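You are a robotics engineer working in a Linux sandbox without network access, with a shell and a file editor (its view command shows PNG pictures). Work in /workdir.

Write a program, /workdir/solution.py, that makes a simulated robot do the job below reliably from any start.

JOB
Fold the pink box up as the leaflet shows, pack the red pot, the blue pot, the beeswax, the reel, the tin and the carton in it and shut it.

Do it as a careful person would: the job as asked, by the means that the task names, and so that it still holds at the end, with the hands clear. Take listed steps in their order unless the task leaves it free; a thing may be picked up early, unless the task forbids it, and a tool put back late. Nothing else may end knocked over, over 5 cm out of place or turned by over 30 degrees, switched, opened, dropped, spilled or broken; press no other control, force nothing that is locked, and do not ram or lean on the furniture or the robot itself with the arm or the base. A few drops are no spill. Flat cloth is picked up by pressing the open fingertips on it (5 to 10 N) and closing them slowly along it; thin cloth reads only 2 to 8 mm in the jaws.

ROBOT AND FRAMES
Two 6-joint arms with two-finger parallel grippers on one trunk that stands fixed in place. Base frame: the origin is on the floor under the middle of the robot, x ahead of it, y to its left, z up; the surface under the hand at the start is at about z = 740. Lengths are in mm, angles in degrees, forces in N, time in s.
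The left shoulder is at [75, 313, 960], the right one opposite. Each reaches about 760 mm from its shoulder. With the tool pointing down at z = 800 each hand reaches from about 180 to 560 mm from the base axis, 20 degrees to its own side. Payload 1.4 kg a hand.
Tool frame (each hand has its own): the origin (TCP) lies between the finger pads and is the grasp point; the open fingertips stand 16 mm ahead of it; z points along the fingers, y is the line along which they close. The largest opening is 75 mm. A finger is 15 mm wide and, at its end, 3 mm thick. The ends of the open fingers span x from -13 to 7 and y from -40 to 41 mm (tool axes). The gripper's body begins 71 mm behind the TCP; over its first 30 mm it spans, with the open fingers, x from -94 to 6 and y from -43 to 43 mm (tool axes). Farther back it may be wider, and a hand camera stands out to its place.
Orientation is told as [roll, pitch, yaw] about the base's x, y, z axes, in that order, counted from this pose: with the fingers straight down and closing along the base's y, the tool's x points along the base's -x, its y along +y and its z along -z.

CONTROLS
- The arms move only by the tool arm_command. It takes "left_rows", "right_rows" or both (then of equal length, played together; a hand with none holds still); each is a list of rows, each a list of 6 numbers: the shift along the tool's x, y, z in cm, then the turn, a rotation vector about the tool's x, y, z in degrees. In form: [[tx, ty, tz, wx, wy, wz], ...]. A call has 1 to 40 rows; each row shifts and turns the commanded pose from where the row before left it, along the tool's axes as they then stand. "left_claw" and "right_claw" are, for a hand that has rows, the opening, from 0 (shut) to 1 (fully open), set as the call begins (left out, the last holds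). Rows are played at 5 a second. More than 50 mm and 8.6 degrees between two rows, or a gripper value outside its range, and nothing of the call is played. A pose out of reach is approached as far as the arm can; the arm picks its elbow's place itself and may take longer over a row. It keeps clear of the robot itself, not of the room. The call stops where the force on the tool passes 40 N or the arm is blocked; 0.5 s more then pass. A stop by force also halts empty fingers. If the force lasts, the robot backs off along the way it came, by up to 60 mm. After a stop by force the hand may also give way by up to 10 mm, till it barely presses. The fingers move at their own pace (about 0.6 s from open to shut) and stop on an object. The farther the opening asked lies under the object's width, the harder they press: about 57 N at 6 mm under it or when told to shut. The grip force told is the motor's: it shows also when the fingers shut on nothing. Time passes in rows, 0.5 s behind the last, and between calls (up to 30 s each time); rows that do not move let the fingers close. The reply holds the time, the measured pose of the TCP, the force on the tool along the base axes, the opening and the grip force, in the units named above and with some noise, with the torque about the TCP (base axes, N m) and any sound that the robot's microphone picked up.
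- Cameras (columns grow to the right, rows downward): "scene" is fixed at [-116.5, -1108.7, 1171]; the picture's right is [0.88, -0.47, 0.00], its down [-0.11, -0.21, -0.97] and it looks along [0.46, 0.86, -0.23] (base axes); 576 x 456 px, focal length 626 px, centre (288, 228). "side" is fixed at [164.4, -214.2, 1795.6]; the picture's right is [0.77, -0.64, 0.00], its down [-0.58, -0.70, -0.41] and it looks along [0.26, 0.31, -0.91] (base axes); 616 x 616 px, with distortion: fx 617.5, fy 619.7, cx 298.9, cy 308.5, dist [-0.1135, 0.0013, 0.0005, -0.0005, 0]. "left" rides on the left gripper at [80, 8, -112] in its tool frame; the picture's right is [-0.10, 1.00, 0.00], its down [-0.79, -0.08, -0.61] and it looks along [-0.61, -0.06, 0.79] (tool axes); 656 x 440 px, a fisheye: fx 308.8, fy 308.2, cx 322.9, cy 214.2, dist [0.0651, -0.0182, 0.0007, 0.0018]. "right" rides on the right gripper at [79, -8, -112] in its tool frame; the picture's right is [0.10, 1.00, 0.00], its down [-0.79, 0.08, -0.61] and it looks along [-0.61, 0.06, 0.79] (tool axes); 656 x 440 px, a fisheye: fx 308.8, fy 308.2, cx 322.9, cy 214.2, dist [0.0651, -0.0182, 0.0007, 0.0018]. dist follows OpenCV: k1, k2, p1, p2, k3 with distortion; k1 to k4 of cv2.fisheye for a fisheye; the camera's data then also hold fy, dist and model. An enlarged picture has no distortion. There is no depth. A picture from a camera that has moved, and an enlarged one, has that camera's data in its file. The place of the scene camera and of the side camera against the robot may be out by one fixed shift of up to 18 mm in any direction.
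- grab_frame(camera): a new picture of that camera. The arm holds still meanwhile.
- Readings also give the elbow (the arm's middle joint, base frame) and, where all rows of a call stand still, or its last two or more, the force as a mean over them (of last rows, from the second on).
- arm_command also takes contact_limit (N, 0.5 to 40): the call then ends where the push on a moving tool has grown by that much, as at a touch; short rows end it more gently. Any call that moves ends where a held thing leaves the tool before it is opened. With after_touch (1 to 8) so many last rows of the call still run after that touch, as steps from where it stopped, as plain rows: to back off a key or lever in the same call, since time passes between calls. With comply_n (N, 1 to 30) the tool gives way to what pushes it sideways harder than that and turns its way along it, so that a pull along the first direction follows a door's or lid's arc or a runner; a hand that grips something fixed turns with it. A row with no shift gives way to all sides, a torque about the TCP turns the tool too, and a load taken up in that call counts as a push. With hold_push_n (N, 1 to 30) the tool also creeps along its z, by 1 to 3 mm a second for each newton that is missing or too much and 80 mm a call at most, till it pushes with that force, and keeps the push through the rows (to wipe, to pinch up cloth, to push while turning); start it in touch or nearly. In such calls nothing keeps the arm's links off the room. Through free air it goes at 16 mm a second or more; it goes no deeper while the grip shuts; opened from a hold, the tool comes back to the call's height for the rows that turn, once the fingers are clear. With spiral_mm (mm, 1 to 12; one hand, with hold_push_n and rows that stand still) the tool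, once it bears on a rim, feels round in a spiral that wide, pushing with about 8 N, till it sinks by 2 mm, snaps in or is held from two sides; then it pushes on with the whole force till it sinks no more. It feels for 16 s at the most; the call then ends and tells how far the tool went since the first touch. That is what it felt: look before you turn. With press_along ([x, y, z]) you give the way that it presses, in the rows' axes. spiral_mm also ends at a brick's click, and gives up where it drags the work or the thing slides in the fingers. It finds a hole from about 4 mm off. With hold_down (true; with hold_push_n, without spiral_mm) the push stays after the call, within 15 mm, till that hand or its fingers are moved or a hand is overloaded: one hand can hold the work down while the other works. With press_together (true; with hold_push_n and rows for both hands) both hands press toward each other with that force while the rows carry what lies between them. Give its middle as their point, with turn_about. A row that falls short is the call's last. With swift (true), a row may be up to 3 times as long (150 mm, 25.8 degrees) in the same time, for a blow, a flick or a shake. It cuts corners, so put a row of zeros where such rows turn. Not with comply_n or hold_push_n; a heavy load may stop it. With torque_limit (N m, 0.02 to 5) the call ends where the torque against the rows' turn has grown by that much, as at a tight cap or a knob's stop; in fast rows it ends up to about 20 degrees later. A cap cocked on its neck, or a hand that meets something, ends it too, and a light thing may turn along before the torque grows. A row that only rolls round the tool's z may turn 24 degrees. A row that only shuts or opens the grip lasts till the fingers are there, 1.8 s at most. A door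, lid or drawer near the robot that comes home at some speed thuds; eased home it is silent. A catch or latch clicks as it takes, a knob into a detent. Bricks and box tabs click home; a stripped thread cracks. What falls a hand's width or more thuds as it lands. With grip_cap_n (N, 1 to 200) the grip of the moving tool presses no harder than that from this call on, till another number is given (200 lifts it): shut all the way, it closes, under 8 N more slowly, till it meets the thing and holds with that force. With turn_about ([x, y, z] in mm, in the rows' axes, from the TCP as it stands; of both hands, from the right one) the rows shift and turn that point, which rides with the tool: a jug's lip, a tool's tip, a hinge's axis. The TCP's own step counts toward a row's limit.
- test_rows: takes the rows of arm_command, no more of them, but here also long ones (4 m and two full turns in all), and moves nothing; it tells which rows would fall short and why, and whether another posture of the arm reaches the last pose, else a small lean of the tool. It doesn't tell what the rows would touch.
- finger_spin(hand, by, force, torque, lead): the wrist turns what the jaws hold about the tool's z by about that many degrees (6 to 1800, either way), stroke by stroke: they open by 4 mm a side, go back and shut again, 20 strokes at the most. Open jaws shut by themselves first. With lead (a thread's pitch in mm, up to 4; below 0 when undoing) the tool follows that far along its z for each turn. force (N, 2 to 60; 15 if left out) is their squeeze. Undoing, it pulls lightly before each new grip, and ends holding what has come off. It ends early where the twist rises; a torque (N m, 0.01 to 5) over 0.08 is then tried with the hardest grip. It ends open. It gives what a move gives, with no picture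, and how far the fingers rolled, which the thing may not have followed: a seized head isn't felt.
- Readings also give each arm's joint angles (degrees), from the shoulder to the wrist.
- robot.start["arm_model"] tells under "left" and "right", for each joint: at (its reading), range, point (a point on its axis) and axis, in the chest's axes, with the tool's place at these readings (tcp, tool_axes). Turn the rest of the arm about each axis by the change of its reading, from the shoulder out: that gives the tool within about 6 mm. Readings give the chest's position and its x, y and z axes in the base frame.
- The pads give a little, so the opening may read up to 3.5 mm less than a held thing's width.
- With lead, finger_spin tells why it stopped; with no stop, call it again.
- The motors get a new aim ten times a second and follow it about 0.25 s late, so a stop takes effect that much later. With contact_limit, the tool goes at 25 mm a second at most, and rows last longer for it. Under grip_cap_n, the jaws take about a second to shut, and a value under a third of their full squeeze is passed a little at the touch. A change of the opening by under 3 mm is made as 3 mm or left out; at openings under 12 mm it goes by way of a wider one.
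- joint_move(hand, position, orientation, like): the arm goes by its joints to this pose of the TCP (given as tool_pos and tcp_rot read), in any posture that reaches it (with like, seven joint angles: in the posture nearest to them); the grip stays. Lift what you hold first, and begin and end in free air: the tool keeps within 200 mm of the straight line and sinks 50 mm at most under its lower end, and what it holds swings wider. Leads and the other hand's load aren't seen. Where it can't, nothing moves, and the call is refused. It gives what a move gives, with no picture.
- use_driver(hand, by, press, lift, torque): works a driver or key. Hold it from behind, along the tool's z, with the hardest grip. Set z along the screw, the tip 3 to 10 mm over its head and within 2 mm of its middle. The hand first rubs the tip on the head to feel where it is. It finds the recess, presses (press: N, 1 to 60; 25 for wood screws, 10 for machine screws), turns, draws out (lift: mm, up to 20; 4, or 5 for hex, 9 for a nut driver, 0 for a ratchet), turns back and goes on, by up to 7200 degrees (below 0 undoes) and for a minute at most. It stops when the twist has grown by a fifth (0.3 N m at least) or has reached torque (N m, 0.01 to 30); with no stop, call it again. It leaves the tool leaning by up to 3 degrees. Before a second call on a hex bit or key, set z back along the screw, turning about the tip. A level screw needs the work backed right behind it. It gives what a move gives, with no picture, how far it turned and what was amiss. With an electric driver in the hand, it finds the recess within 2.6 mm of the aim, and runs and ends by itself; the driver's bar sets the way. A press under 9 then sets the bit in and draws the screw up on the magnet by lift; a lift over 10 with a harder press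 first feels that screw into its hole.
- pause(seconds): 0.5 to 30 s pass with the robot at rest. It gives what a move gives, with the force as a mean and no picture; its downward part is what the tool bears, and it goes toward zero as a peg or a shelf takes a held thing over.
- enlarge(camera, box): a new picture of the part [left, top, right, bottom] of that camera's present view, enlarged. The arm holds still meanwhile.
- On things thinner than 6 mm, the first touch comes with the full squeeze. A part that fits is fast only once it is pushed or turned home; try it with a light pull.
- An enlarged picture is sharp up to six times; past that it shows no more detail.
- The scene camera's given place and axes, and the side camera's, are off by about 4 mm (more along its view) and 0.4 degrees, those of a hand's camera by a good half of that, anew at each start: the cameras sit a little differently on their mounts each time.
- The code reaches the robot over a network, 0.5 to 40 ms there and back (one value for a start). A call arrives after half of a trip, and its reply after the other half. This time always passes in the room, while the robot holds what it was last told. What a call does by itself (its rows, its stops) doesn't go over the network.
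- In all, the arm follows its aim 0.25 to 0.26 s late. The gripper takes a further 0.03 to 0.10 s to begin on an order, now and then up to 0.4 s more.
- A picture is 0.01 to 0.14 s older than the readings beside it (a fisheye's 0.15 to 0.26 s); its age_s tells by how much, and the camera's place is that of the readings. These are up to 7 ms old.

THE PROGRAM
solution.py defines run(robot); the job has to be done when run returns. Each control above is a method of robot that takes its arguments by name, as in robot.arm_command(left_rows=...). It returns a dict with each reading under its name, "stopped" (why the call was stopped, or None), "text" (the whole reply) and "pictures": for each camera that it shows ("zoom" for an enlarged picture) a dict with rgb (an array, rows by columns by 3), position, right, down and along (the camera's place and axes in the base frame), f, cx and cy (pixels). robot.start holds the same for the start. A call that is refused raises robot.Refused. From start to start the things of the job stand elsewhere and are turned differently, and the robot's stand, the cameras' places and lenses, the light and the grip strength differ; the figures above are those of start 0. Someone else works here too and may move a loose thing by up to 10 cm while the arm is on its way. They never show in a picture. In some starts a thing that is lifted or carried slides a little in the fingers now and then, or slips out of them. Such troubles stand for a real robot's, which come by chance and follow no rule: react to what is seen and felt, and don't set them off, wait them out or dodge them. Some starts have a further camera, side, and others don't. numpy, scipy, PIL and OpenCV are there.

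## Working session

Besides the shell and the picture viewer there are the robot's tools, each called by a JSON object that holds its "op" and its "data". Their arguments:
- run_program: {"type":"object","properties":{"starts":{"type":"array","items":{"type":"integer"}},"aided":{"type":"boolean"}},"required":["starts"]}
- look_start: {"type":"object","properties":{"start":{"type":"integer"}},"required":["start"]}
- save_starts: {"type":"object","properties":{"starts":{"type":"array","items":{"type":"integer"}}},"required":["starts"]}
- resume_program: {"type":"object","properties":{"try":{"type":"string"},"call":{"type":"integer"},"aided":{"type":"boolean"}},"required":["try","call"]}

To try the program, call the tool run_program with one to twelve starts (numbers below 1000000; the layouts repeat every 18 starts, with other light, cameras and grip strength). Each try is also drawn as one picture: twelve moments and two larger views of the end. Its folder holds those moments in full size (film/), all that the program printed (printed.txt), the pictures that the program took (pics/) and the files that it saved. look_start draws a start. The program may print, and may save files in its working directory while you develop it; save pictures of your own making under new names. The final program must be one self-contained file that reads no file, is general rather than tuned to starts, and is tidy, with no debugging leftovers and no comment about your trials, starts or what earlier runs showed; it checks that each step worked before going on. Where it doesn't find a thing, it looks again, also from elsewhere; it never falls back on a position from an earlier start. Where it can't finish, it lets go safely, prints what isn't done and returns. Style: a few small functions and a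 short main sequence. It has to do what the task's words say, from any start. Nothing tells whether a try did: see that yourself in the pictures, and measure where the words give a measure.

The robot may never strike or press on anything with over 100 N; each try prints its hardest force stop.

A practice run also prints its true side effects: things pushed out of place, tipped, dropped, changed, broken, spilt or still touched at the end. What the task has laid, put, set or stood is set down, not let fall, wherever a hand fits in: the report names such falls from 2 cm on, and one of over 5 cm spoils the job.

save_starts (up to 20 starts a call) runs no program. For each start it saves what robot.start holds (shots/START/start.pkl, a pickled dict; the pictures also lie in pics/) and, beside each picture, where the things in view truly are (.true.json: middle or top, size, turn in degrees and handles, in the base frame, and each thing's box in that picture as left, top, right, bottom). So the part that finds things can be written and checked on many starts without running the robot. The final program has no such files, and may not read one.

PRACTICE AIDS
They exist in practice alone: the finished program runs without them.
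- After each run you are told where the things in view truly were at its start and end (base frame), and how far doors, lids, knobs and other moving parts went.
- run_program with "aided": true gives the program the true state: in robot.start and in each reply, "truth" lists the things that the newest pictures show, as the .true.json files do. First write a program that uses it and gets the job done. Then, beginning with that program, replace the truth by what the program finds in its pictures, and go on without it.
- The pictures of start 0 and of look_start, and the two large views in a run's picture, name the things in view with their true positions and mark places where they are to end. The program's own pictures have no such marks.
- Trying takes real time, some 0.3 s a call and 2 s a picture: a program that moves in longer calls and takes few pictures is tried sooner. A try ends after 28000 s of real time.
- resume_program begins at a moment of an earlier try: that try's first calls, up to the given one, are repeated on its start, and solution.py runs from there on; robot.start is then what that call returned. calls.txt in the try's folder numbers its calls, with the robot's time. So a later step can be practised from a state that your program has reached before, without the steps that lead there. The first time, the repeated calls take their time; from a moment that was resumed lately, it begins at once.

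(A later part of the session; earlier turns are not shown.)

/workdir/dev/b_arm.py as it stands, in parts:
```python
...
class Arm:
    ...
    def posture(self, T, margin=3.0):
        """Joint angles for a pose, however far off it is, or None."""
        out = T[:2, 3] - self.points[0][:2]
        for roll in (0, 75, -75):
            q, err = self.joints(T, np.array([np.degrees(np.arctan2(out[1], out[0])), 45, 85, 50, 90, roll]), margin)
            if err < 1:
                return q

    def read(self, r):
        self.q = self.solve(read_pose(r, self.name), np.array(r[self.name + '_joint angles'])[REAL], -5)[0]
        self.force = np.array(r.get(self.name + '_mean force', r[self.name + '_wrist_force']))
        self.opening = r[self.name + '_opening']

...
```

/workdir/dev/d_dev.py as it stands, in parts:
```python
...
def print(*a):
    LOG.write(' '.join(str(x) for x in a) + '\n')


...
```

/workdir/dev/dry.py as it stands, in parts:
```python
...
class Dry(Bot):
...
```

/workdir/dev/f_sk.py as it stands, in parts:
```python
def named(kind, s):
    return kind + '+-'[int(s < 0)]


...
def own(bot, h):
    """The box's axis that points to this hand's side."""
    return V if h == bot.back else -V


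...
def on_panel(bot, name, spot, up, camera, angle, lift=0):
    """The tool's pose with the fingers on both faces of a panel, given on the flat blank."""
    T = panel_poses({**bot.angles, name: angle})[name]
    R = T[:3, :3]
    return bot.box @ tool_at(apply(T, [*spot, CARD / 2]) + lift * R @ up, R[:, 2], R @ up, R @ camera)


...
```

```bash
cd /workdir; for r in 079_start8 079_start16; do echo "== $r"; grep -E "look|stop|CHECK|FAILED|calibrated|took|down |drawn" runs/$r/log.txt | sed -E 's/ e\([^)]*\)//; s/wrong=//; s/ [a-z]+[+-]=-?0\.[0-9]\/-?0//g' | cut -c1-140 ; done; awk '/look 71/{f=1} /look 75/{exit} f' runs/079_start1/log.txt | cut -c1-170
```

```text
== 079_start8
calibrated 12 1.8 [331.28 173.69] 7.7 (324.0, 175.0, 741.0, 8.0, 0)
CHECKPOINT found 20 t=31
took blue pot right -153 25 r (163,-252,4) d(2,1,-1) F(2,1,-1) o37 | [324, 175, 741, 8] 
down True r (120,-509,4) d(-1,2,-1) F(1,-0,-2) o37 | [324, 175, 741, 8] 
took beeswax right -168 25 r (165,-393,4) d(1,1,-1) F(2,0,-1) o36 | [324, 175, 741, 8] 
down True r (201,-266,4) d(-2,1,-1) F(1,1,-2) o33 | [324, 175, 741, 8] 
took reel right -146 25 r (71,-233,4) d(2,-0,-1) F(1,1,-1) o45 | [324, 175, 741, 8] 
down True r (64,-563,5) d(-2,1,-0) F(1,-1,-4) o45 | [324, 175, 741, 8] 
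CHECKPOINT cleared 51 t=89
   stop: stopped in row 2 (left hand): the force on the tool passed its limit a []
calibrated 10 2.0 [378.92  21.85] 2.6 (372.0, 24.0, 742.0, 3.0, 0)
calibrated 10 2.4 [385.54 -26.3 ] -0.2 (379.0, -24.0, 741.0, 0.0, 0)
CHECKPOINT laid 107 t=174
   look 38 t=193 0.014 (388,-28,-0) (379,-25,741,0,0)
   look 39 t=216 0.014 (388,-28,-0) (379,-25,741,0,0) side+=17.4/18
   look 40 t=237 0.017 (388,-29,-1) (378,-25,741,0,0) side+=83.5/84 fear+=-13.7/-14
   look 41 t=254 0.017 (387,-29,-1) (378,-25,741,0,0) side+=87.3/87 fear+=-16.9/-17
   stop: stopped in row 5 (right hand): the held thing left the tool; the comma []
   look 42 t=283 0.017 (386,-30,-1) (377,-26,741,-1,0) side+=87.1/87 side-=9.7/10 fear+=-16.9/-17
   look 43 t=307 0.018 (386,-29,-1) (377,-26,741,-1,0) side+=87.1/87 side-=27.6/28 fear+=-16.8/-17
   look 44 t=327 0.025 (388,-30,-1) (378,-27,741,0,0) side+=87.1/87 side-=89.2/89 fear+=-16.9/-17 fear-=-38.3/-38
CHECKPOINT sides 192 t=337
   look 45 t=352 0.021 (386,-27,-0) (378,-26,741,0,0) side+=87.1/87 side-=89.0/89 fear+=-16.9/-17 fear-=-38.2/-38
   look 46 t=387 0.021 (388,-29,-1) (378,-26,741,0,0) side+=87.0/87 side-=88.9/89 fear+=72.8/72 fear-=20.3/20
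   look 47 t=422 0.018 (386,-28,-0) (378,-27,741,0,0) side+=85.4/86 side-=88.1/89 fear+=92.2/92 fear-=72.8/72
   look 48 t=434 0.019 (386,-29,-0) (378,-27,741,0,0) side+=85.3/86 side-=86.2/86 fear+=92.5/92 fear-=92.9/92
CHECKPOINT fears 235 t=446
   look 49 t=458 0.013 (386,-29,-1) (378,-26,742,0,0) side+=85.3/86 side-=86.1/86 bear+=-14.7/-15 bear-=-38.6/-38
   look 50 t=493 0.012 (386,-28,-0) (378,-26,742,0,0) side+=84.9/85 side-=85.9/86 bear+=73.1/72 bear-=19.8/20
   look 51 t=528 0.015 (386,-29,-1) (378,-26,742,0,0) side+=85.1/85 side-=84.7/86 bear+=92.2/92 bear-=72.8/72
   look 52 t=541 0.017 (387,-27,-0) (378,-26,741,0,0) side+=84.9/85 side-=86.1/86 bear+=92.0/92 bear-=92.4/92
CHECKPOINT bears 277 t=553
   look 53 t=564 0.013 (386,-26,-1) (378,-26,741,0,0) front=0.3/0 roll=0.9/1
   look 54 t=586 0.014 (385,-25,-0) (378,-26,741,0,0) front=-1.6/0 roll=7.9/6
   look 55 t=608 0.012 (385,-26,-0) (378,-26,741,0,0) front=-0.6/0 roll=17.9/19
   look 56 t=626 0.015 (385,-26,-0) (378,-26,741,0,0) front=33.9/35 roll=22.5/21
CHECKPOINT raised 316 t=626
   look 57 t=676 0.022 (386,-28,-1) (378,-27,741,0,0) front=88.2/89 roll=181.0/179
CHECKPOINT tray 342 t=687
   look 58 t=701 0.020 (386,-29,-0) (378,-27,742,0,0) wing+=1.7/0 wing-=2.2/0
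   look 59 t=722 0.015 (387,-27,-0) (377,-27,742,0,0) wing+=8.0/6 wing-=2.2/0
   look 60 t=745 0.015 (388,-27,-0) (377,-27,741,0,0) wing+=23.0/20 wing-=2.0/0
   look 61 t=762 0.016 (388,-27,0) (377,-27,741,0,0) wing+=95.2/95 wing-=1.9/0
   stop: stopped in row 6 (left hand): the held thing left the tool; the comman []
   look 62 t=792 0.018 (384,-27,-0) (377,-26,742,0,0) wing+=95.6/95 wing-=12.1/14
   look 63 t=809 0.016 (384,-25,-2) (375,-25,742,-2,0) wing+=95.2/95 wing-=17.7/19
   look 64 t=827 0.023 (378,-28,-8) (368,-27,742,-9,0) wing+=95.2/95 wing-=100.0/95
CHECKPOINT wings 426 t=827
   look 65 t=857 0.032 (377,-27,-8) (368,-26,742,-9,0) flap=16.0/14
   look 66 t=868 0.032 (376,-27,-8) (368,-26,742,-9,0) flap=49.4/48
CHECKPOINT edges 452 t=879
took red pot left -178 25 l (146,372,4) d(2,-0,-0) F(3,0,-1) o36 | [368, -27, 742, -9] flap=48.4
down True l (30,-144,5) d(-2,0,0) F(0,-0,-1) o36 | [368, -27, 742, -9] 
took tin left 163 25 l (212,189,5) d(1,-0,0) F(2,-0,-1) o34 | [368, -27, 742, -9] 
down True l (-38,-177,5) d(-2,1,0) F(0,-1,-4) o34 | [368, -27, 742, -9] 
CHECKPOINT gathered 472 t=920
   stop:  [('right hand out of reach, approached as far as the arm can', 'row 9 (row 9: the arm would meet the other arm; short by 24.0 mm a
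FAILED it found no way there; nothing moved
== 079_start16
calibrated 12 1.9 [ 447.45 -126.4 ] -165.7 (462.0, -127.0, 741.0, -166.0, 0)
CHECKPOINT found 20 t=30
took red pot left 176 25 l (-111,-385,4) d(-1,2,-0) F(-1,0,-1) o37 | [462, -127, 741, -166] 
down True l (-155,-321,4) d(2,0,-0) F(0,1,-2) o37 | [462, -127, 741, -166] 
CHECKPOINT cleared 31 t=53
calibrated 10 2.9 [398.32   6.82] -178.7 (413.0, 6.0, 742.0, -179.0, 0)
calibrated 10 2.5 [390.65  28.76] -180.0 (405.0, 28.0, 742.0, 180.0, 0)
CHECKPOINT laid 81 t=133
   look 36 t=151 0.013 (392,30,180) (405,28,741,180,0)
   look 37 t=175 0.013 (391,30,-180) (405,28,741,180,0) side-=6.4/7
   look 38 t=198 0.013 (391,30,-180) (404,28,741,-180,0) side-=23.9/22 fear-=-1.1/0
   look 39 t=218 0.014 (391,30,-179) (404,28,741,-180,0) side-=82.1/82 fear-=-10.6/-11
   look 40 t=234 0.015 (390,30,-179) (403,28,741,-179,0) side-=83.9/84 fear-=-11.0/-11
   look 41 t=251 0.017 (390,31,-179) (403,28,741,-179,0) side-=87.0/87 fear-=-15.5/-15
   look 42 t=275 0.015 (390,31,-179) (403,28,741,-179,0) side+=13.7/14 side-=87.0/87 fear-=-15.5/-15
   look 43 t=297 0.021 (391,31,-179) (404,28,741,-180,0) side+=90.0/90 side-=86.9/87 fear+=-39.3/-39 fear-=-15.6/-15
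CHECKPOINT sides 172 t=306
   look 44 t=322 0.024 (389,29,-180) (403,28,741,-180,0) side+=89.9/90 side-=86.9/87 fear+=-39.5/-39 fear-=-15.6/-15
   look 45 t=358 0.019 (388,29,-180) (403,29,741,-180,0) side+=90.3/90 side-=87.2/87 fear+=19.2/19 fear-=72.9/73
   look 46 t=393 0.017 (389,29,-180) (403,29,741,-180,0) side+=90.0/90 side-=85.5/85 fear+=73.2/73 fear-=92.4/92
   look 47 t=405 0.020 (389,30,-180) (403,29,741,-180,0) side+=86.7/87 side-=85.2/85 fear+=92.8/92 fear-=92.7/92
CHECKPOINT fears 215 t=417
   look 48 t=429 0.014 (389,31,-180) (403,29,741,-180,0) side+=86.8/87 side-=85.3/85 bear+=-39.4/-39 bear-=-13.9/-14
   look 49 t=465 0.015 (388,31,-179) (403,29,742,-180,0) side+=86.7/87 side-=84.9/85 bear+=26.5/26 bear-=73.2/73
   look 50 t=500 0.014 (388,30,-180) (402,28,741,-180,0) side+=86.2/86 side-=85.4/86 bear+=73.0/73 bear-=92.1/92
   look 51 t=512 0.015 (390,28,180) (402,28,742,-180,0) side+=87.4/88 side-=85.4/86 bear+=91.8/92 bear-=92.2/92
CHECKPOINT bears 257 t=524
   look 52 t=536 0.013 (387,28,-180) (402,28,741,-180,0) front=-0.2/0 roll=1.0/1
   stop:  [('left hand out of reach, approached as far as the arm can', 'row 3 (row 3: the arm would meet the other arm; short by 5.0 mm and
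   look 53 t=558 0.011 (386,30,180) (402,28,741,-180,0) front=-0.5/-0 roll=7.9/8
   look 54 t=576 0.012 (386,27,-180) (402,28,741,-180,0) front=30.4/31 roll=10.8/10
CHECKPOINT raised 284 t=576
   stop:  [('left hand out of reach, approached as far as the arm can', 'row 2 (row 2: the arm would meet the other arm; short by 8.0 mm and
   stop:  [('left hand out of reach, approached as far as the arm can', 'row 1 (row 1: the arm would meet the other arm; short by 20.0 mm an
   look 55 t=619 0.021 (389,29,-180) (401,28,741,-180,0) front=89.4/90 roll=184.6/179
CHECKPOINT tray 311 t=630
   look 56 t=644 0.016 (387,29,-180) (401,28,742,-180,0) wing+=1.3/0 wing-=1.8/0
   look 57 t=667 0.016 (389,27,180) (401,28,742,180,0) wing-=19.0/12
   look 58 t=684 0.019 (392,27,176) (403,28,742,176,0) wing+=1.2/0 wing-=100.0/96
   stop: stopped in row 6 (right hand): the held thing left the tool; the comma []
   look 59 t=713 0.017 (392,27,176) (403,28,741,176,0) wing+=16.2/15 wing-=95.7/96
   look 60 t=730 0.018 (388,27,178) (400,28,742,178,0) wing+=18.1/20 wing-=95.8/96
   look 61 t=748 0.017 (384,28,-178) (395,29,742,-178,0) wing+=95.3/96 wing-=95.8/96
CHECKPOINT wings 383 t=748
   look 62 t=778 0.012 (382,30,-178) (395,29,742,-178,0) flap=12.2/14
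   look 63 t=789 0.016 (382,29,-178) (395,29,741,-178,0) flap=48.5/48
CHECKPOINT edges 409 t=800
took blue pot right -159 32 r (-227,123,6) d(1,-1,0) F(-4,-1,-1) o36 | [395, 29, 742, -178] 
down True r (-8,-147,7) d(3,2,1) F(-1,-1,-4) o36 | [395, 29, 742, -178] 
took beeswax right -172 39 r (-286,259,6) d(-1,1,0) F(-4,-0,-1) o1 | [395, 29, 742, -178] flap=48.1
down False r (-286,259,6) d(-1,1,0) F(-4,-0,-1) o1 | [395, 29, 742, -178] 
took tin left 165 32 l (-279,-103,5) d(1,-1,0) F(-2,1,-1) o34 | [395, 29, 742, -178] 
down True l (-81,-143,5) d(3,-1,-1) F(1,0,-2) o34 | [395, 29, 742, -178] 
drawn r (-278,226,62) d(1,2,-2) F(2,-0,1) o0 | [395, 29, 742, -178] 
took beeswax right -169 46 r (-313,218,7) d(0,-1,0) F(-3,-1,-1) o36 | [395, 29, 742, -178] 
down True r (-26,-217,8) d(1,2,2) F(2,1,-1) o36 | [395, 29, 742, -178] 
CHECKPOINT gathered 464 t=906
   stop:  [('left hand out of reach, approached as far as the arm can', 'row 7 (row 7: the arm would meet the other arm; short by 16.0 mm an
FAILED it found no way there; nothing moved
   look 71 t=810 wrong=0.024 (383,-37,-2) (380,-35,742,-2,0) wing+=95.2/95 wing-=2.1/0
landed l (-97,238,2) d(-4,3,2) e(1,8,-1) F(-1,-0,-7) o58 | [380, -35, 742, -2] wing+=95.1
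closed l (-94,238,2) d(-7,3,1) e(7,14,-0) F(3,-0,-12) o46 | [380, -35, 742, -2] 
pry l (-93,238,1) d(-6,3,-0) e(7,13,-2) F(2,1,-21) o40 | [380, -35, 742, -2] 
rolled 15 l (-90,238,8) d(-6,3,0) e(6,15,-5) F(3,0,-21) o40 | [380, -35, 742, -2] wing-=20.2
rolled 29 l (-87,238,12) d(-6,3,-0) e(5,16,-7) F(2,-0,-20) o36 | [380, -35, 742, -2] wing-=34.0
rolled 44 l (-82,238,15) d(-5,3,-1) e(5,14,-9) F(3,0,-20) o36 | [380, -35, 742, -2] wing-=48.5
   stop: stopped in row 6 (left hand): the held thing left the tool; the comman []
   look 72 t=840 wrong=0.021 (380,-37,-2) (380,-34,742,-2,0) wing+=95.2/95 wing-=12.9/10
at l (-88,237,6) d(-14,2,3) e(11,27,-1) F(5,1,-8) o74 | [380, -34, 742, -2] wing-=10.1
  track (2,-0,0) l (-69,236,13) d(-0,1,-0) e(4,-1,-3) F(3,1,1) o75 | [380, -34, 742, -2] wing-=17.0
  track (3,-0,-0) l (-37,228,32) d(22,-7,8) e(-12,-39,-7) F(-0,1,1) o75 | [380, -34, 742, -2] 
  track (3,0,-3) l (-30,231,30) d(16,-4,0) e(-6,-34,-6) F(2,-1,-0) o75 | [380, -34, 742, -2] 
  track (1,0,-1) l (-26,234,32) d(7,-1,-1) e(-0,-14,-5) F(4,-1,-2) o75 | [380, -34, 742, -2] 
  track (1,0,-1) l (-22,234,29) d(2,-1,-2) e(2,-8,-5) F(2,0,-1) o75 | [380, -34, 742, -2] 
  track (-0,0,-1) l (-20,236,24) d(-2,1,-3) e(3,3,-4) F(2,-0,-1) o75 | [380, -34, 742, -2] 
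  track (-1,-0,-1) l (-14,235,20) d(-1,0,-3) e(-0,5,-4) F(3,-0,-1) o75 | [380, -34, 742, -2] 
f=12 l (-5,234,4) d(0,-1,-8) e(-4,-2,-6) F(4,-0,-8) o75 | [380, -34, 742, -2] 
   look 73 t=857 wrong=0.023 (381,-36,-2) (380,-34,742,-2,0) wing+=95.4/95 wing-=12.0/16
at l (-87,237,6) d(-13,2,3) e(11,26,0) F(6,0,-8) o74 | [380, -34, 742, -2] 
  track (2,-0,0) l (-69,236,14) d(-0,1,0) e(4,2,-3) F(3,-0,3) o75 | [380, -34, 742, -2] wing-=24.4
  track (3,-0,-1) l (-64,236,22) d(-5,1,-2) e(3,8,-3) F(3,0,3) o75 | [379, -34, 742, -2] wing-=36.1
  track (4,-0,0) l (-56,240,26) d(-9,5,-4) e(10,20,-3) F(7,-1,1) o75 | [377, -33, 742, -4] lid=2.2 wing-=39.8
  track (5,-1,0) l (-40,242,31) d(-7,7,-2) e(18,14,-7) F(9,-4,-0) o75 | [375, -34, 741, -7] wing-=50.2
  track (5,-2,-2) l (-37,242,29) d(-12,7,-2) e(18,23,-7) F(9,-4,-2) o75 | [375, -34, 742, -8] lid=0.1 wing-=53.6
  track (6,-2,-3) l (-37,242,26) d(-20,7,-1) e(18,42,-8) F(8,-3,-4) o75 | [375, -34, 742, -8] wing-=50.4
  track (7,-3,-6) l (-38,244,17) d(-26,9,-6) e(20,55,-8) F(13,-6,-5) o75 | [374, -36, 742, -9] wing-=35.7
f=16 l (-43,245,8) d(-38,10,-3) e(25,77,-5) F(11,-0,-21) o75 | [374, -36, 742, -9] wing-=25.8
   look 74 t=875 wrong=0.031 (378,-38,-9) (374,-36,742,-9,0) wing+=96.7/95 wing-=19.8/25
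at l (-86,237,5) d(-13,2,1) e(6,25,2) F(5,0,-5) o75 | [374, -36, 742, -9] 
  track (2,0,0) l (-68,236,14) d(0,1,1) e(4,-1,-2) F(1,0,2) o75 | [374, -36, 742, -9] wing-=30.8
  track (3,-0,-1) l (-60,236,23) d(-1,1,-0) e(5,3,-4) F(4,-0,2) o75 | [374, -36, 742, -9] wing-=47.5
  track (4,-0,-1) l (-57,237,24) d(-10,2,-5) e(6,21,-3) F(5,-1,2) o75 | [373, -35, 742, -10] wing-=51.8
  track (5,-1,-0) l (-38,236,33) d(-5,1,1) e(7,12,-5) F(5,0,-3) o75 | [373, -35, 742, -10] wing-=80.5
  track (5,-1,-3) l (-20,235,32) d(4,1,2) e(5,-4,-5) F(6,-1,-2) o75 | [373, -35, 742, -10] wing-=110.8
  track (5,-1,-6) l (-8,234,25) d(10,-1,-3) e(3,-19,-10) F(4,-1,-4) o75 | [373, -35, 742, -10] wing-=140.5
  track (4,-1,-6) l (-4,234,20) d(8,-0,-3) e(2,-18,-8) F(4,0,-3) o75 | [373, -35, 742, -10] wing-=151.2
f=20 l (-1,234,8) d(4,-1,-3) e(1,-10,-7) F(4,-0,-22) o75 | [373, -35, 742, -10] wing-=172.0
```

```bash
cd /workdir; awk '/CHECKPOINT cleared/{f=1} /CHECKPOINT laid/{exit} f' runs/079_start8/log.txt | cut -c1-190; echo; awk '/CHECKPOINT cleared/{f=1} /CHECKPOINT laid/{exit} f' runs/079_start1/log.txt | cut -c1-190 | head -24; cat /tmp/t6.py; sed -n 52,58p runs/079_start8/calls.txt
```

```text
CHECKPOINT cleared 51 t=89
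drag (0,0,0) (0,0,0) l (-75,433,4) d(-10,16,1) e(34,20,6) F(3,-4,-9) o0 r (-60,190,5) d(-4,18,2) e(30,-1,12) F(0,-6,-8) o0 | [324, 175, 741, 8] 
drag (13,-21,0) (6,-24,0) l (-63,406,4) d(-6,10,1) e(24,12,3) F(2,-5,-10) o0 r (-52,163,4) d(-2,13,1) e(25,-1,8) F(0,-6,-8) o0 | [331, 157, 741, 7] 
drag (20,-35,0) (8,-41,0) l (-49,378,3) d(-1,3,0) e(6,5,1) F(5,-4,-10) o0 r (-44,137,4) d(1,8,1) e(17,-4,5) F(-1,-7,-8) o0 | [338, 138, 741, 7] 
drag (21,-39,0) (7,-51,0) l (-38,354,3) d(2,0,0) e(2,-3,-1) F(3,-2,-11) o0 r (-39,112,3) d(1,5,0) e(12,-3,1) F(1,-8,-9) o0 | [344, 121, 741, 6] 
drag (19,-39,0) (5,-57,0) l (-30,332,3) d(2,-0,0) e(3,-3,-2) F(3,-4,-11) o0 r (-33,89,3) d(1,3,0) e(8,-7,-2) F(1,-6,-9) o0 | [348, 104, 741, 6] 
drag (16,-39,0) (3,-61,0) l (-22,311,3) d(1,0,0) e(-1,0,-2) F(4,-5,-11) o0 r (-29,67,3) d(1,2,0) e(4,-4,1) F(0,-6,-9) o0 | [353, 89, 741, 5] 
   stop: stopped in row 2 (left hand): the force on the tool passed its limit a []
drag (15,-39,0) (2,-63,0) l (-17,295,5) d(0,0,0) e(0,0,0) F(-1,1,-0) o0 r (-23,54,6) d(0,0,0) e(0,0,0) F(1,1,-1) o0 | [357, 75, 742, 5] 
drag (19,-47,0) (0,-76,0) l (-5,261,4) d(2,-7,1) e(-15,-3,-2) F(6,-4,-12) o0 r (-20,13,3) d(-1,-9,0) e(-20,-4,-8) F(1,-6,-9) o0 | [362, 52, 742, 4] 
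drag (16,-37,0) (1,-64,0) l (1,246,3) d(-1,-1,1) e(-3,1,-2) F(4,-4,-11) o0 r (-17,-6,3) d(-2,-7,-0) e(-17,1,-9) F(1,-6,-10) o0 | [366, 40, 742, 3] 
drag (17,-36,0) (4,-55,0) l (9,226,4) d(-1,1,1) e(1,2,-1) F(5,-4,-11) o0 r (-12,-24,3) d(-2,-4,0) e(-10,2,-2) F(-2,-6,-10) o0 | [371, 24, 742, 3] 
drag (18,-38,0) (7,-49,0) l (10,226,4) d(-1,1,1) e(3,5,-1) F(1,-4,-10) o0 r (-12,-25,3) d(-2,-5,0) e(-8,0,-4) F(1,-4,-9) o0 | [372, 24, 742, 3] 
drag (19,-39,0) (10,-43,0) l (10,226,4) d(-1,1,1) e(3,5,-1) F(3,-5,-10) o0 r (-11,-24,3) d(-2,-4,0) e(-8,0,-3) F(2,-5,-9) o0 | [372, 24, 742, 3] 
calibrated 10 2.0 [378.92  21.85] 2.6 (372.0, 24.0, 742.0, 3.0, 0)
drag (0,0,0) (0,0,0) l (-50,283,3) d(-7,10,0) e(20,9,1) F(2,-3,-9) o0 r (-41,37,3) d(-0,9,-0) e(10,-4,2) F(-2,-5,-10) o0 | [372, 24, 741, 3] 
drag (9,-13,0) (0,-11,0) l (-49,276,4) d(-9,15,1) e(34,17,3) F(2,-6,-9) o0 r (-39,31,3) d(1,15,-0) e(27,-6,5) F(-1,-6,-9) o0 | [373, 19, 741, 3] 
drag (20,-33,0) (-1,-30,0) l (-42,257,3) d(-5,8,0) e(19,9,-2) F(4,-5,-10) o0 r (-37,13,3) d(1,9,-0) e(17,-5,1) F(-1,-7,-9) o0 | [375, 4, 741, 2] 
drag (26,-43,0) (-3,-42,0) l (-32,235,3) d(1,-2,0) e(0,-3,-3) F(4,-4,-10) o0 r (-37,-7,3) d(1,1,-0) e(5,-4,2) F(-3,-6,-8) o0 | [378, -13, 741, 1] 
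drag (24,-41,0) (-5,-43,0) l (-27,223,3) d(3,-2,-0) e(0,-9,-6) F(2,-4,-8) o0 r (-36,-19,3) d(1,1,-0) e(3,-4,2) F(-2,-6,-8) o0 | [379, -24, 741, 0] 
drag (20,-38,0) (-6,-44,0) l (-27,223,3) d(3,-2,0) e(2,-7,-6) F(2,-4,-11) o0 r (-36,-20,3) d(1,0,-0) e(3,-5,2) F(1,-3,-9) o0 | [379, -24, 741, 0] 
calibrated 10 2.4 [385.54 -26.3 ] -0.2 (379.0, -24.0, 741.0, 0.0, 0)

CHECKPOINT cleared 31 t=52
drag (0,0,0) (0,0,0) l (19,227,4) d(17,-3,1) e(-11,-34,1) F(-5,-0,-9) o0 r (-41,-10,4) d(-2,2,1) e(3,3,-1) F(-2,-3,-11) o0 | [385, -34, 741, -15] 
drag (-23,3,0) (2,-3,0) l (5,226,4) d(24,-2,1) e(-12,-51,-1) F(-4,-1,-6) o0 r (-41,-11,4) d(-3,5,1) e(8,6,5) F(-1,-3,-9) o0 | [384, -34, 741, -14] 
drag (-54,6,0) (6,-9,0) l (-31,224,4) d(9,-1,1) e(-7,-21,-1) F(-6,0,-9) o0 r (-42,-15,4) d(-5,5,1) e(13,7,3) F(0,-3,-9) o0 | [381, -33, 741, -9] 
drag (-65,8,0) (12,-16,0) l (-37,224,3) d(3,-1,-0) e(-3,-11,1) F(-8,2,-9) o0 r (-42,-15,4) d(-5,5,1) e(13,7,5) F(2,-4,-9) o0 | [380, -32, 741, -8] 
drag (-69,9,0) (18,-23,0) l (-43,224,3) d(-3,-1,0) e(-4,-1,3) F(-6,2,-10) o0 r (-42,-16,4) d(-4,4,1) e(12,7,4) F(2,-2,-7) o0 | [380, -32, 742, -7] 
drag (-65,10,0) (23,-29,0) l (-43,224,3) d(-3,-1,0) e(-5,1,4) F(-6,1,-9) o0 r (-41,-16,4) d(-4,4,1) e(13,7,3) F(2,-5,-9) o0 | [380, -32, 741, -6] 
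drag (-61,11,0) (28,-34,0) l (-42,224,3) d(-2,-1,0) e(-5,1,4) F(-5,1,-10) o0 r (-41,-16,4) d(-3,4,1) e(13,7,3) F(2,-5,-8) o0 | [380, -32, 741, -6] 
drag (-58,13,0) (32,-39,0) l (-42,224,4) d(-2,-1,1) e(-5,1,4) F(-5,2,-10) o0 r (-41,-16,4) d(-3,4,1) e(12,7,3) F(4,-5,-9) o0 | [380, -32, 741, -6] 
calibrated 10 1.7 [381.1  -36.02] -6.7 (380.0, -32.0, 742.0, -6.0, 0)
drag (0,0,0) (0,0,0) l (-21,230,3) d(4,-0,0) e(-5,-6,-0) F(-2,0,-10) o0 r (-43,-15,3) d(-2,-1,-0) e(-1,4,-2) F(2,0,-13) o0 | [380, -32, 741, -6] 
drag (-5,0,0) (3,1,0) l (-21,230,3) d(11,2,0) e(-3,-19,-1) F(-5,-2,-7) o0 r (-42,-15,3) d(-4,2,0) e(1,5,-2) F(-1,-2,-12) o0 | [380, -32, 741, -6] 
drag (-20,-2,0) (8,-2,0) l (-24,230,3) d(16,5,0) e(3,-32,2) F(-6,-2,-7) o0 r (-42,-16,3) d(-5,4,0) e(3,7,-1) F(0,-4,-13) o0 | [380, -32, 741, -6] 
drag (-41,-8,0) (15,-7,0) l (-28,228,3) d(12,3,0) e(5,-25,-1) F(-5,-2,-7) o0 r (-41,-17,3) d(-5,3,0) e(5,11,5) F(3,-2,-10) o0 | [380, -32, 741, -6] 
drag (-56,-12,0) (21,-11,0) l (-31,228,3) d(9,3,0) e(5,-21,-1) F(-8,-1,-8) o0 r (-41,-18,3) d(-5,2,0) e(4,10,7) F(3,-2,-12) o0 | [380, -32, 741, -5] 
drag (-67,-16,0) (27,-14,0) l (-36,227,3) d(4,2,0) e(5,-15,1) F(-7,-2,-9) o0 r (-41,-19,3) d(-4,1,0) e(4,10,6) F(3,-3,-11) o0 | [379, -32, 741, -4] 
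calibrated 10 2.4 [380.51 -36.7 ] -4.6 (379.0, -32.0, 741.0, -4.0, 0)
drag (0,0,0) (0,0,0) l (-29,229,3) d(2,0,0) e(-5,-3,-5) F(-2,-1,-10) o0 r (-43,-16,3) d(-2,-0,0) e(0,3,-2) F(-1,-4,-13) o0 | [379, -32, 741, -4] 
drag (-3,0,0) (3,0,0) l (-29,229,3) d(6,2,0) e(-4,-12,-4) F(-3,-0,-9) o0 r (-42,-16,3) d(-4,2,0) e(1,4,-1) F(1,-1,-16) o0 | [379, -32, 741, -4] 
drag (-11,-2,0) (8,-2,0) l (-30,228,4) d(10,4,1) e(-1,-20,-0) F(-4,-1,-7) o0 r (-42,-17,3) d(-6,3,0) e(3,7,-1) F(3,-2,-14) o0 | [379, -32, 741, -4] 
drag (-24,-7,0) (16,-6,0) l (-31,229,4) d(9,4,1) e(1,-18,-1) F(-4,-3,-7) o0 r (-42,-17,3) d(-5,3,0) e(5,8,-0) F(2,-2,-14) o0 | [379, -32, 741, -4] 
drag (-35,-11,0) (23,-10,0) l (-32,229,3) d(8,4,0) e(2,-17,-1) F(-6,-4,-8) o0 r (-41,-17,3) d(-5,3,0) e(5,8,1) F(4,-0,-13) o0 | [380, -32, 741, -4] 
drag (-46,-16,0) (29,-13,0) l (-33,228,3) d(7,3,0) e(2,-17,-2) F(-5,-5,-9) o0 r (-41,-18,3) d(-5,2,0) e(4,9,1) F(5,-1,-12) o0 | [380, -33, 741, -4] 
drag (-55,-20,0) (35,-16,0) l (-35,228,3) d(5,3,0) e(2,-16,-0) F(-7,-2,-10) o0 r (-40,-19,3) d(-4,1,0) e(4,9,2) F(4,-2,-13) o0 | [380, -33, 741, -3] 
exec(open('/workdir/dev/dry.py').read())
for box in eval(sys.argv[1]):
    print('\n',box)
    b=Dry(0,box); nb=near(b)[0]
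    def sides(b):
        hold(b,b.back,62,u=15*nb); look(b,b.front,-90,[])
        for s in (1,-1):
            c=Crease(named('side',s),b.front,(76.5*s,-45),s*U,48,-V,42,22*(s==nb))
            pry(b,c); b.angles[c.name]=20; sweep(b,c,160,22); b.angles[c.name]=90;look(b,b.front,-90,[])
        let_go(b,b.back)
    b.test('sides',sides)
    def ears(b,h,kind):
        d=own(b,h)[1]; park(b,h); hold(b,other(h),-d*112)
        for s in (1,-1):
            look(b,h,d*75,[]); b.angles[named(kind,s)]=-20; turn_ear(b,h,kind,s); b.angles[named(kind,s)]=65; set_ear(b,h,kind,s); b.angles[named(kind,s)]=88
        park(b,h); let_go(b,other(h))
    b.test('fears',ears,b.front,'fear'); b.test('bears',ears,b.back,'bear')
    def front(b):
        h=b.front; hold(b,b.back,20,20); look(b,h,-110,[],near(b)); pry(b,Crease('roll',h,(0,-129.5),-V,53.2,near(b),28),16)
        raise_front(b,h,near(b)); b.angles.update(front=45,roll=15); look(b,h,-110,[],near(b)); roll_front(b,h,near(b)); seat_front(b,h);look(b,h,-110,[],near(b)); park(b,h); let_go(b,b.back)
    b.test('front',front); print()
    def edges(b):
        h=b.back; hold(b,b.front,142); look(b,h,265,[])
        for s in (1,-1):
            c=Crease(named('wing', s), h, (72.2 * s, 235), s * U, 40, V, 44, 12 * (s == nb)); pry(b,c); b.angles[c.name]=20; sweep(b,c,163,12); look(b,h,265,[])
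        c=Crease('flap', h, (0, 283), V, 39.6, near(b), 38); pry(b,c); b.angles['flap']=20; sweep(b,c,95,0); b.angles['flap']=50; look(b,h,300,[],near(b)); park(b,h); let_go(b,b.front)
    b.test('edges',edges); b.angles.update(back=47,lid=8)
    b.test('raise',raise_back); b.test('tuck',tuck_lid); b.test('end',lambda b:(look(b,b.front,-30,[]),park(b,b.front)))
52 95.6 s arm_command
53 98.6 s arm_command
54 99.5 s arm_command
55 100.5 s arm_command
56 101.4 s arm_command
57 102.4 s arm_command
58 103.3 s arm_command
```

```bash
cd /workdir; ls runs/079_start8/film; sed -n 56,64p runs/079_start8/calls.txt; cat runs/079_start8/printed.txt | head; cat dev/dry.py
```

```text
00_0s.png
01_37s.png
02_74s.png
03_101s.png
04_151s.png
05_219s.png
06_302s.png
07_427s.png
08_602s.png
09_707s.png
10_827s.png
11_922s.png
56 101.4 s arm_command
57 102.4 s arm_command
58 103.3 s arm_command
59 104.2 s arm_command
60 105.5 s arm_command
61 107.6 s arm_command
62 108.7 s arm_command
63 109.6 s arm_command
64 110.3 s arm_command
"""Kinematics-only run."""
exec(open('/workdir/dev/off.py').read())
def report(*a): pass
def checkpoint(*a): pass
def keep(*a,**k): pass
def look(bot,h,v,names,side=None):
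    lean, side = (18, own(bot, h)) if side is None else (8, side)
    reach(bot, h, finger(bot, np.array([0, v, 95]), np.cross(UP, side), turned(UP, side, lean), side), 75, hold=1)
class Dry(Bot):
    def __init__(s,n=7,box=None,**angles):
        class R:
            start=globals()['start'](n)
            def pause(**k): return s.reply
        Bot.__init__(s,R)
        t=things(n); s.box=flat_pose(*(box or (*t['pink box']['centre'][:2],t['pink box']['yaw'])))
        s.angles=dict(dict.fromkeys([*NAMES,'roll'],0.0),**angles); s.goods=goods()
        for g in s.goods: g.spot,g.yaw=np.array(t[g.name]['centre'][:2]),t[g.name]['yaw']
        way=np.sign(s.box[0,0]); s.back,s.front=HANDS[::int(way)]
        s.reset()
    def take(s,r): pass
    def reset(s): s.worst=dict(margin=99,plate=999,hands=999,off=0,rows=0,table=999)
    def play(s,paths,hold=0,**o):
        paths=s.split(paths)
        for h,p in paths.items():
            a=s.arms[h]
            if h+'_claw' in o: a.opening=max(o[h+'_claw']*75, 45 if o.get('grip_cap_n',200)<15 else 0)
            rows=a.rows(p)[0]
            big=max(max(np.linalg.norm(r[:3])/5,np.linalg.norm(r[3:])/8.6) for r in rows)
            if big>1: print('ROW TOO LONG',big)
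        for i in range(len(p)):
            for h,p in paths.items():
                a=s.arms[h]; a.aim,a.push=p[i]; a.q=a.aim.copy()
                q=a.q+a.offset; qc=q+a.give(q)@a.push
                w=s.worst
                w['margin']=min(w['margin'],np.minimum(qc-a.lo,a.hi-qc).min())
                w['plate']=min(w['plate'],plate_gap(body(a,q,a.opening)),plate_gap(body(a,qc,a.opening)))
                w['off']=max(w['off'],gap(a.chain(qc)[0],a.chain(q)[0])[0])
                S=body(a,q,a.opening); w['table']=min(w['table'],(S[:,2]-S[:,3]).min()-TABLE)
            L,R=[body(a,a.q,a.opening) for a in s.arms.values()]
            w['hands']=min(w['hands'],(np.linalg.norm(L[:,None,:3]-R[None,:,:3],axis=2)-L[:,None,3]-R[None,:,3]).min())
            w['rows']+=1
        return True
    def anchor(s,h): pass
    def test(s,tag,f,*a,**k):
        s.reset()
        try: f(s,*a,**k)
        except Failed as e: print('  FAILED',e)
        print(tag,' '.join(f'{k}={v:.0f}' for k,v in s.worst.items()),end=' | ')
```

View /workdir/runs/079_start8/film.png

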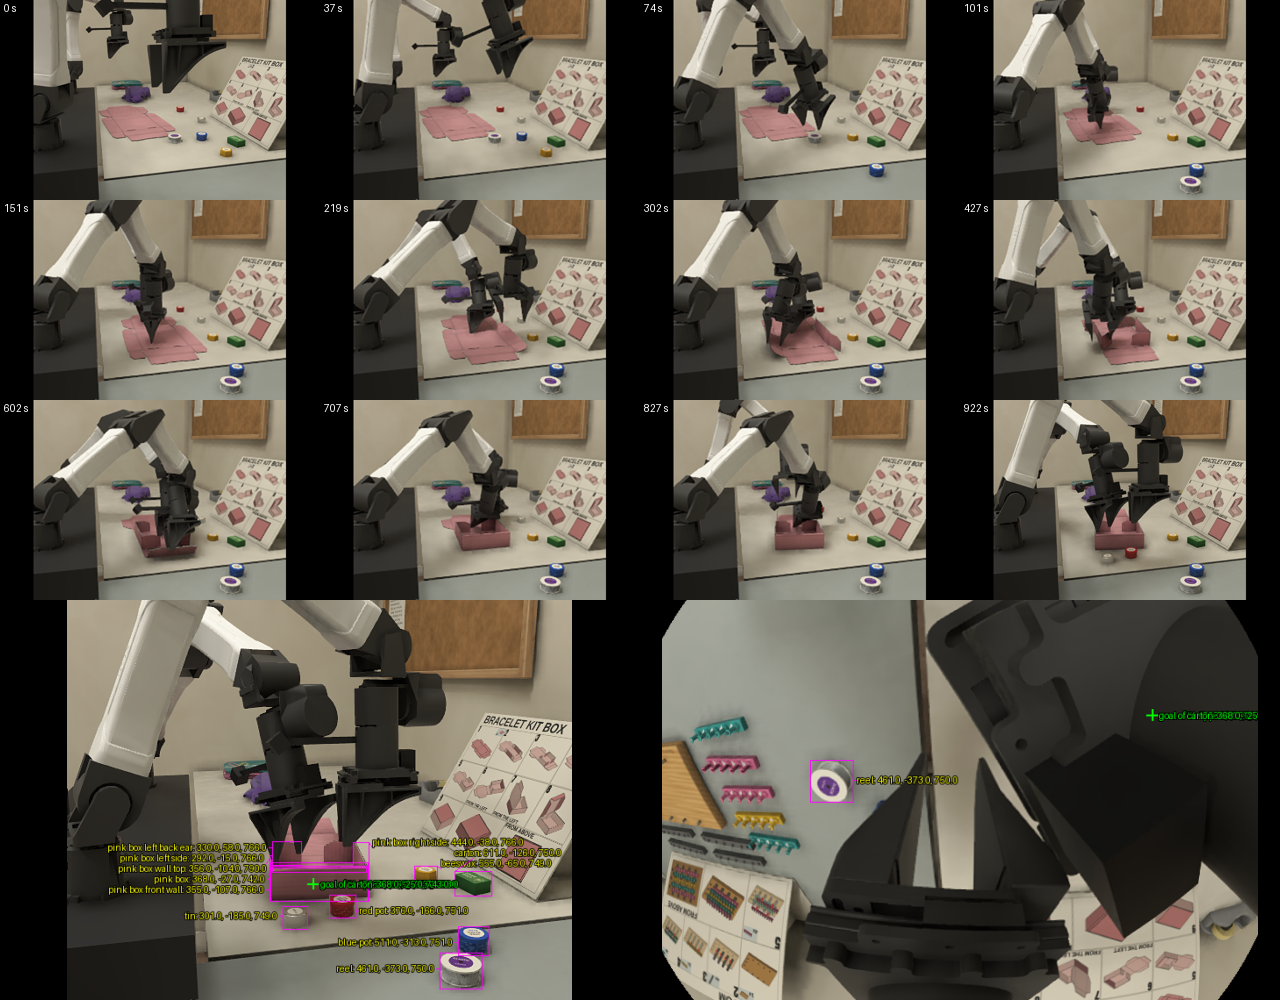

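```bash
cd /workdir; cat > /tmp/q.py <<'E'
exec(open('/workdir/dev/dry.py').read())
for box in ((385,-40,0),(395,-38,-3),(400,-40,-5),(400,-54,4)):
  b=Dry(0,box); b.angles.update({'side+':85,'side-':87})
  for h,kind in ((b.back,'bear'),(b.front,'fear')):
    s=1; d=own(b,h); name=named(kind,s); a=b.arms[h]
    print(box,h,a.lo,a.hi)
    for t in (-16,0,20,40,70,110,145):
        T=on_panel(b,name,(s*107,d[1]*120),s*U,d,t,45); q=a.posture(T,0); q2=a.posture(on_panel(b,name,(s*107,d[1]*120),s*U,d,t,0),0)
        print('   ',t,None if q is None else q.round(),None if q2 is None else q2.round())
    break
E
python3 /tmp/q.py
```

```text
(385, -40, 0) left [-148.  -88.    2.  -88.    2. -118.] [173. 118. 175.  88. 178. 118.]
    -16 [ 32.  62.  45.  78.  87. -74.] [ 32.  63.  53.  68.  87. -74.]
    0 [ 32.  62.  45.  78.  87. -58.] [ 32.  63.  53.  68.  87. -58.]
    20 [ 32.  62.  44.  78.  87. -38.] [ 32.  63.  53.  69.  87. -38.]
    40 [ 32.  62.  44.  78.  87. -18.] [ 32.  63.  52.  69.  87. -18.]
    70 [32. 62. 44. 78. 87. 11.] [32. 63. 52. 69. 87. 12.]
    110 [31. 62. 44. 78. 87. 51.] [32. 63. 53. 68. 87. 52.]
    145 [31. 61. 46. 77. 87. 86.] [32. 62. 54. 68. 87. 86.]
(395, -38, -3) left [-148.  -88.    2.  -88.    2. -118.] [173. 118. 175.  88. 178. 118.]
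    -16 [ 31.  69.  31.  85.  88. -78.] [ 32.  68.  43.  73.  88. -77.]
    0 [ 31.  69.  30.  85.  88. -62.] [ 32.  68.  43.  74.  88. -61.]
    20 [ 31.  70.  29.  86.  88. -42.] [ 32.  68.  42.  74.  88. -42.]
    40 [ 31.  70.  28.  86.  88. -22.] [ 31.  69.  42.  74.  88. -22.]
    70 [31. 70. 28. 86. 88.  8.] [31. 69. 42. 74. 88.  8.]
    110 [31. 70. 29. 85. 88. 48.] [31. 68. 43. 74. 88. 48.]
    145 [31. 69. 32. 84. 88. 83.] [31. 68. 44. 73. 88. 83.]
(400, -40, -5) left [-148.  -88.    2.  -88.    2. -118.] [173. 118. 175.  88. 178. 118.]
    -16 None [ 32.  72.  34.  78.  88. -79.]
    0 None [ 32.  73.  33.  79.  88. -63.]
    20 None [ 32.  73.  32.  79.  88. -43.]
    40 None [ 32.  74.  31.  79.  88. -24.]
    70 None [31. 74. 31. 79. 88.  6.]
    110 None [31. 73. 32. 79. 88. 46.]
    145 None [31. 72. 34. 78. 88. 81.]
(400, -54, 4) left [-148.  -88.    2.  -88.    2. -118.] [173. 118. 175.  88. 178. 118.]
    -16 [ 32.  67.  34.  83.  87. -70.] [ 32.  67.  45.  72.  87. -70.]
    0 [ 32.  68.  33.  83.  87. -54.] [ 32.  67.  44.  72.  87. -54.]
    20 [ 32.  68.  32.  84.  87. -34.] [ 32.  68.  44.  73.  87. -34.]
    40 [ 32.  69.  32.  84.  87. -14.] [ 32.  68.  44.  73.  87. -14.]
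    70 [32. 69. 32. 84. 87. 16.] [32. 68. 44. 73. 87. 16.]
    110 [32. 68. 33. 83. 87. 55.] [32. 67. 45. 72. 87. 56.]
    145 [31. 67. 35. 82. 87. 90.] [32. 67. 46. 72. 87. 91.]
```

```bash
cd /workdir; for r in 079_start1 079_start8 079_start16; do echo == $r; grep -n -i "click" runs/$r/log.txt | sed -E 's/ e\([^)]*\)//' | cut -c1-260; done; grep -E "^   (red pot|blue pot|beeswax|reel|tin|carton) " runs/079_start1/log.txt | tail -12 | cut -c1-150; grep -E "^down" runs/079_start1/log.txt | tail -6 | cut -c1-90
```

```text
== 079_start1
161:stroke r (-5,-83,8) d(-5,-4,-4) F(1,-0,-31) o9 | [379, -36, 741, -3] inner=99.9 top=80.6 heard: click, click
== 079_start8
156:stroke r (-4,-83,0) d(-4,-5,-12) F(-0,-1,-27) o9 | [378, -27, 741, 0] inner=96.6 top=83.9 heard: click, click
== 079_start16
145:stroke l (7,-82,7) d(7,-3,-5) F(1,-1,-30) o9 | [401, 28, 741, -180] inner=98.9 top=81.5 heard: click, click
   red pot 0.94 [ 387.61 -171.51] 0.0 was [ 387.11 -172.01] (array([ 388.5, -170.9,  751. ]), 153.0, 0)
   red pot 0.94 [412.53  -3.26] 0.0 was [409.53  -1.76] (array([410.5,  -2. , 754. ]), -163.0, 0)
   blue pot 0.90 [ 312.46 -173.86] 0.0 was [ 311.96 -172.86] (array([ 313.4, -173.4,  751. ]), 126.0, 0)
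   blue pot 0.88 [358.32   5.4 ] 0.0 was [356.82   6.9 ] (array([356.6,   6.3, 754. ]), 148.0, 0)
   beeswax 0.85 [ 606. -116.] 0.0 was [ 602.5 -115. ] (array([ 605.8, -115.3,  749. ]), 114.0, 0)
   beeswax 0.85 [349.99 -41.93] 0.0 was [345.49 -38.93] (array([347.3, -37.6, 752. ]), 172.0, 0)
   reel 0.62 [495.22 -72.29] 0.0 was [493.22 -74.29] (array([492.1, -71.5, 750. ]), -8.0, 0)
   reel 0.86 [403.8  -51.36] 0.0 was [403.8  -49.86] (array([403.2, -52. , 753. ]), 74.0, 0)
   tin 0.91 [ 515.44 -219.25] 0.0 was [ 516.44 -219.75] (array([ 515.1, -218.7,  749. ]), 157.0, 0)
   tin 0.73 [412.92 -99.38] 0.0 was [412.92 -93.38] (array([412.9, -99. , 752. ]), -132.0, 0)
   carton 0.69 [ 429.67 -230.82] 72.0 was [ 432.17 -232.82] (array([ 432.1, -232.2,  750. ]), -109.0, 0)
   carton 0.67 [347.26 -82.83] 174.0 was [347.26 -82.83] (array([347. , -82.6, 753. ]), -9.0, 0)
down True r (28,47,8) d(-1,-2,-0) e(-1,1,-3) F(-0,0,-0) o36 | [373, -37, 741, -10] back=34
down True r (-29,47,8) d(1,-2,0) e(-4,-1,-5) F(1,-0,-2) o36 | [375, -37, 741, -10] 
down True r (-31,0,7) d(-1,-3,-1) e(-6,5,-2) F(-1,0,-3) o33 | [375, -37, 741, -10] 
down True r (25,-1,8) d(-2,-2,-0) e(-2,1,-0) F(-1,-0,-2) o45 | [377, -37, 741, -10] 
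down True r (43,-44,9) d(-0,-1,1) e(0,1,3) F(0,-0,-1) o34 | [378, -37, 741, -10] 
down True r (-28,-42,7) d(-2,-1,-1) e(-2,4,3) F(-0,1,-4) o49 | [380, -39, 741, -8] 
```

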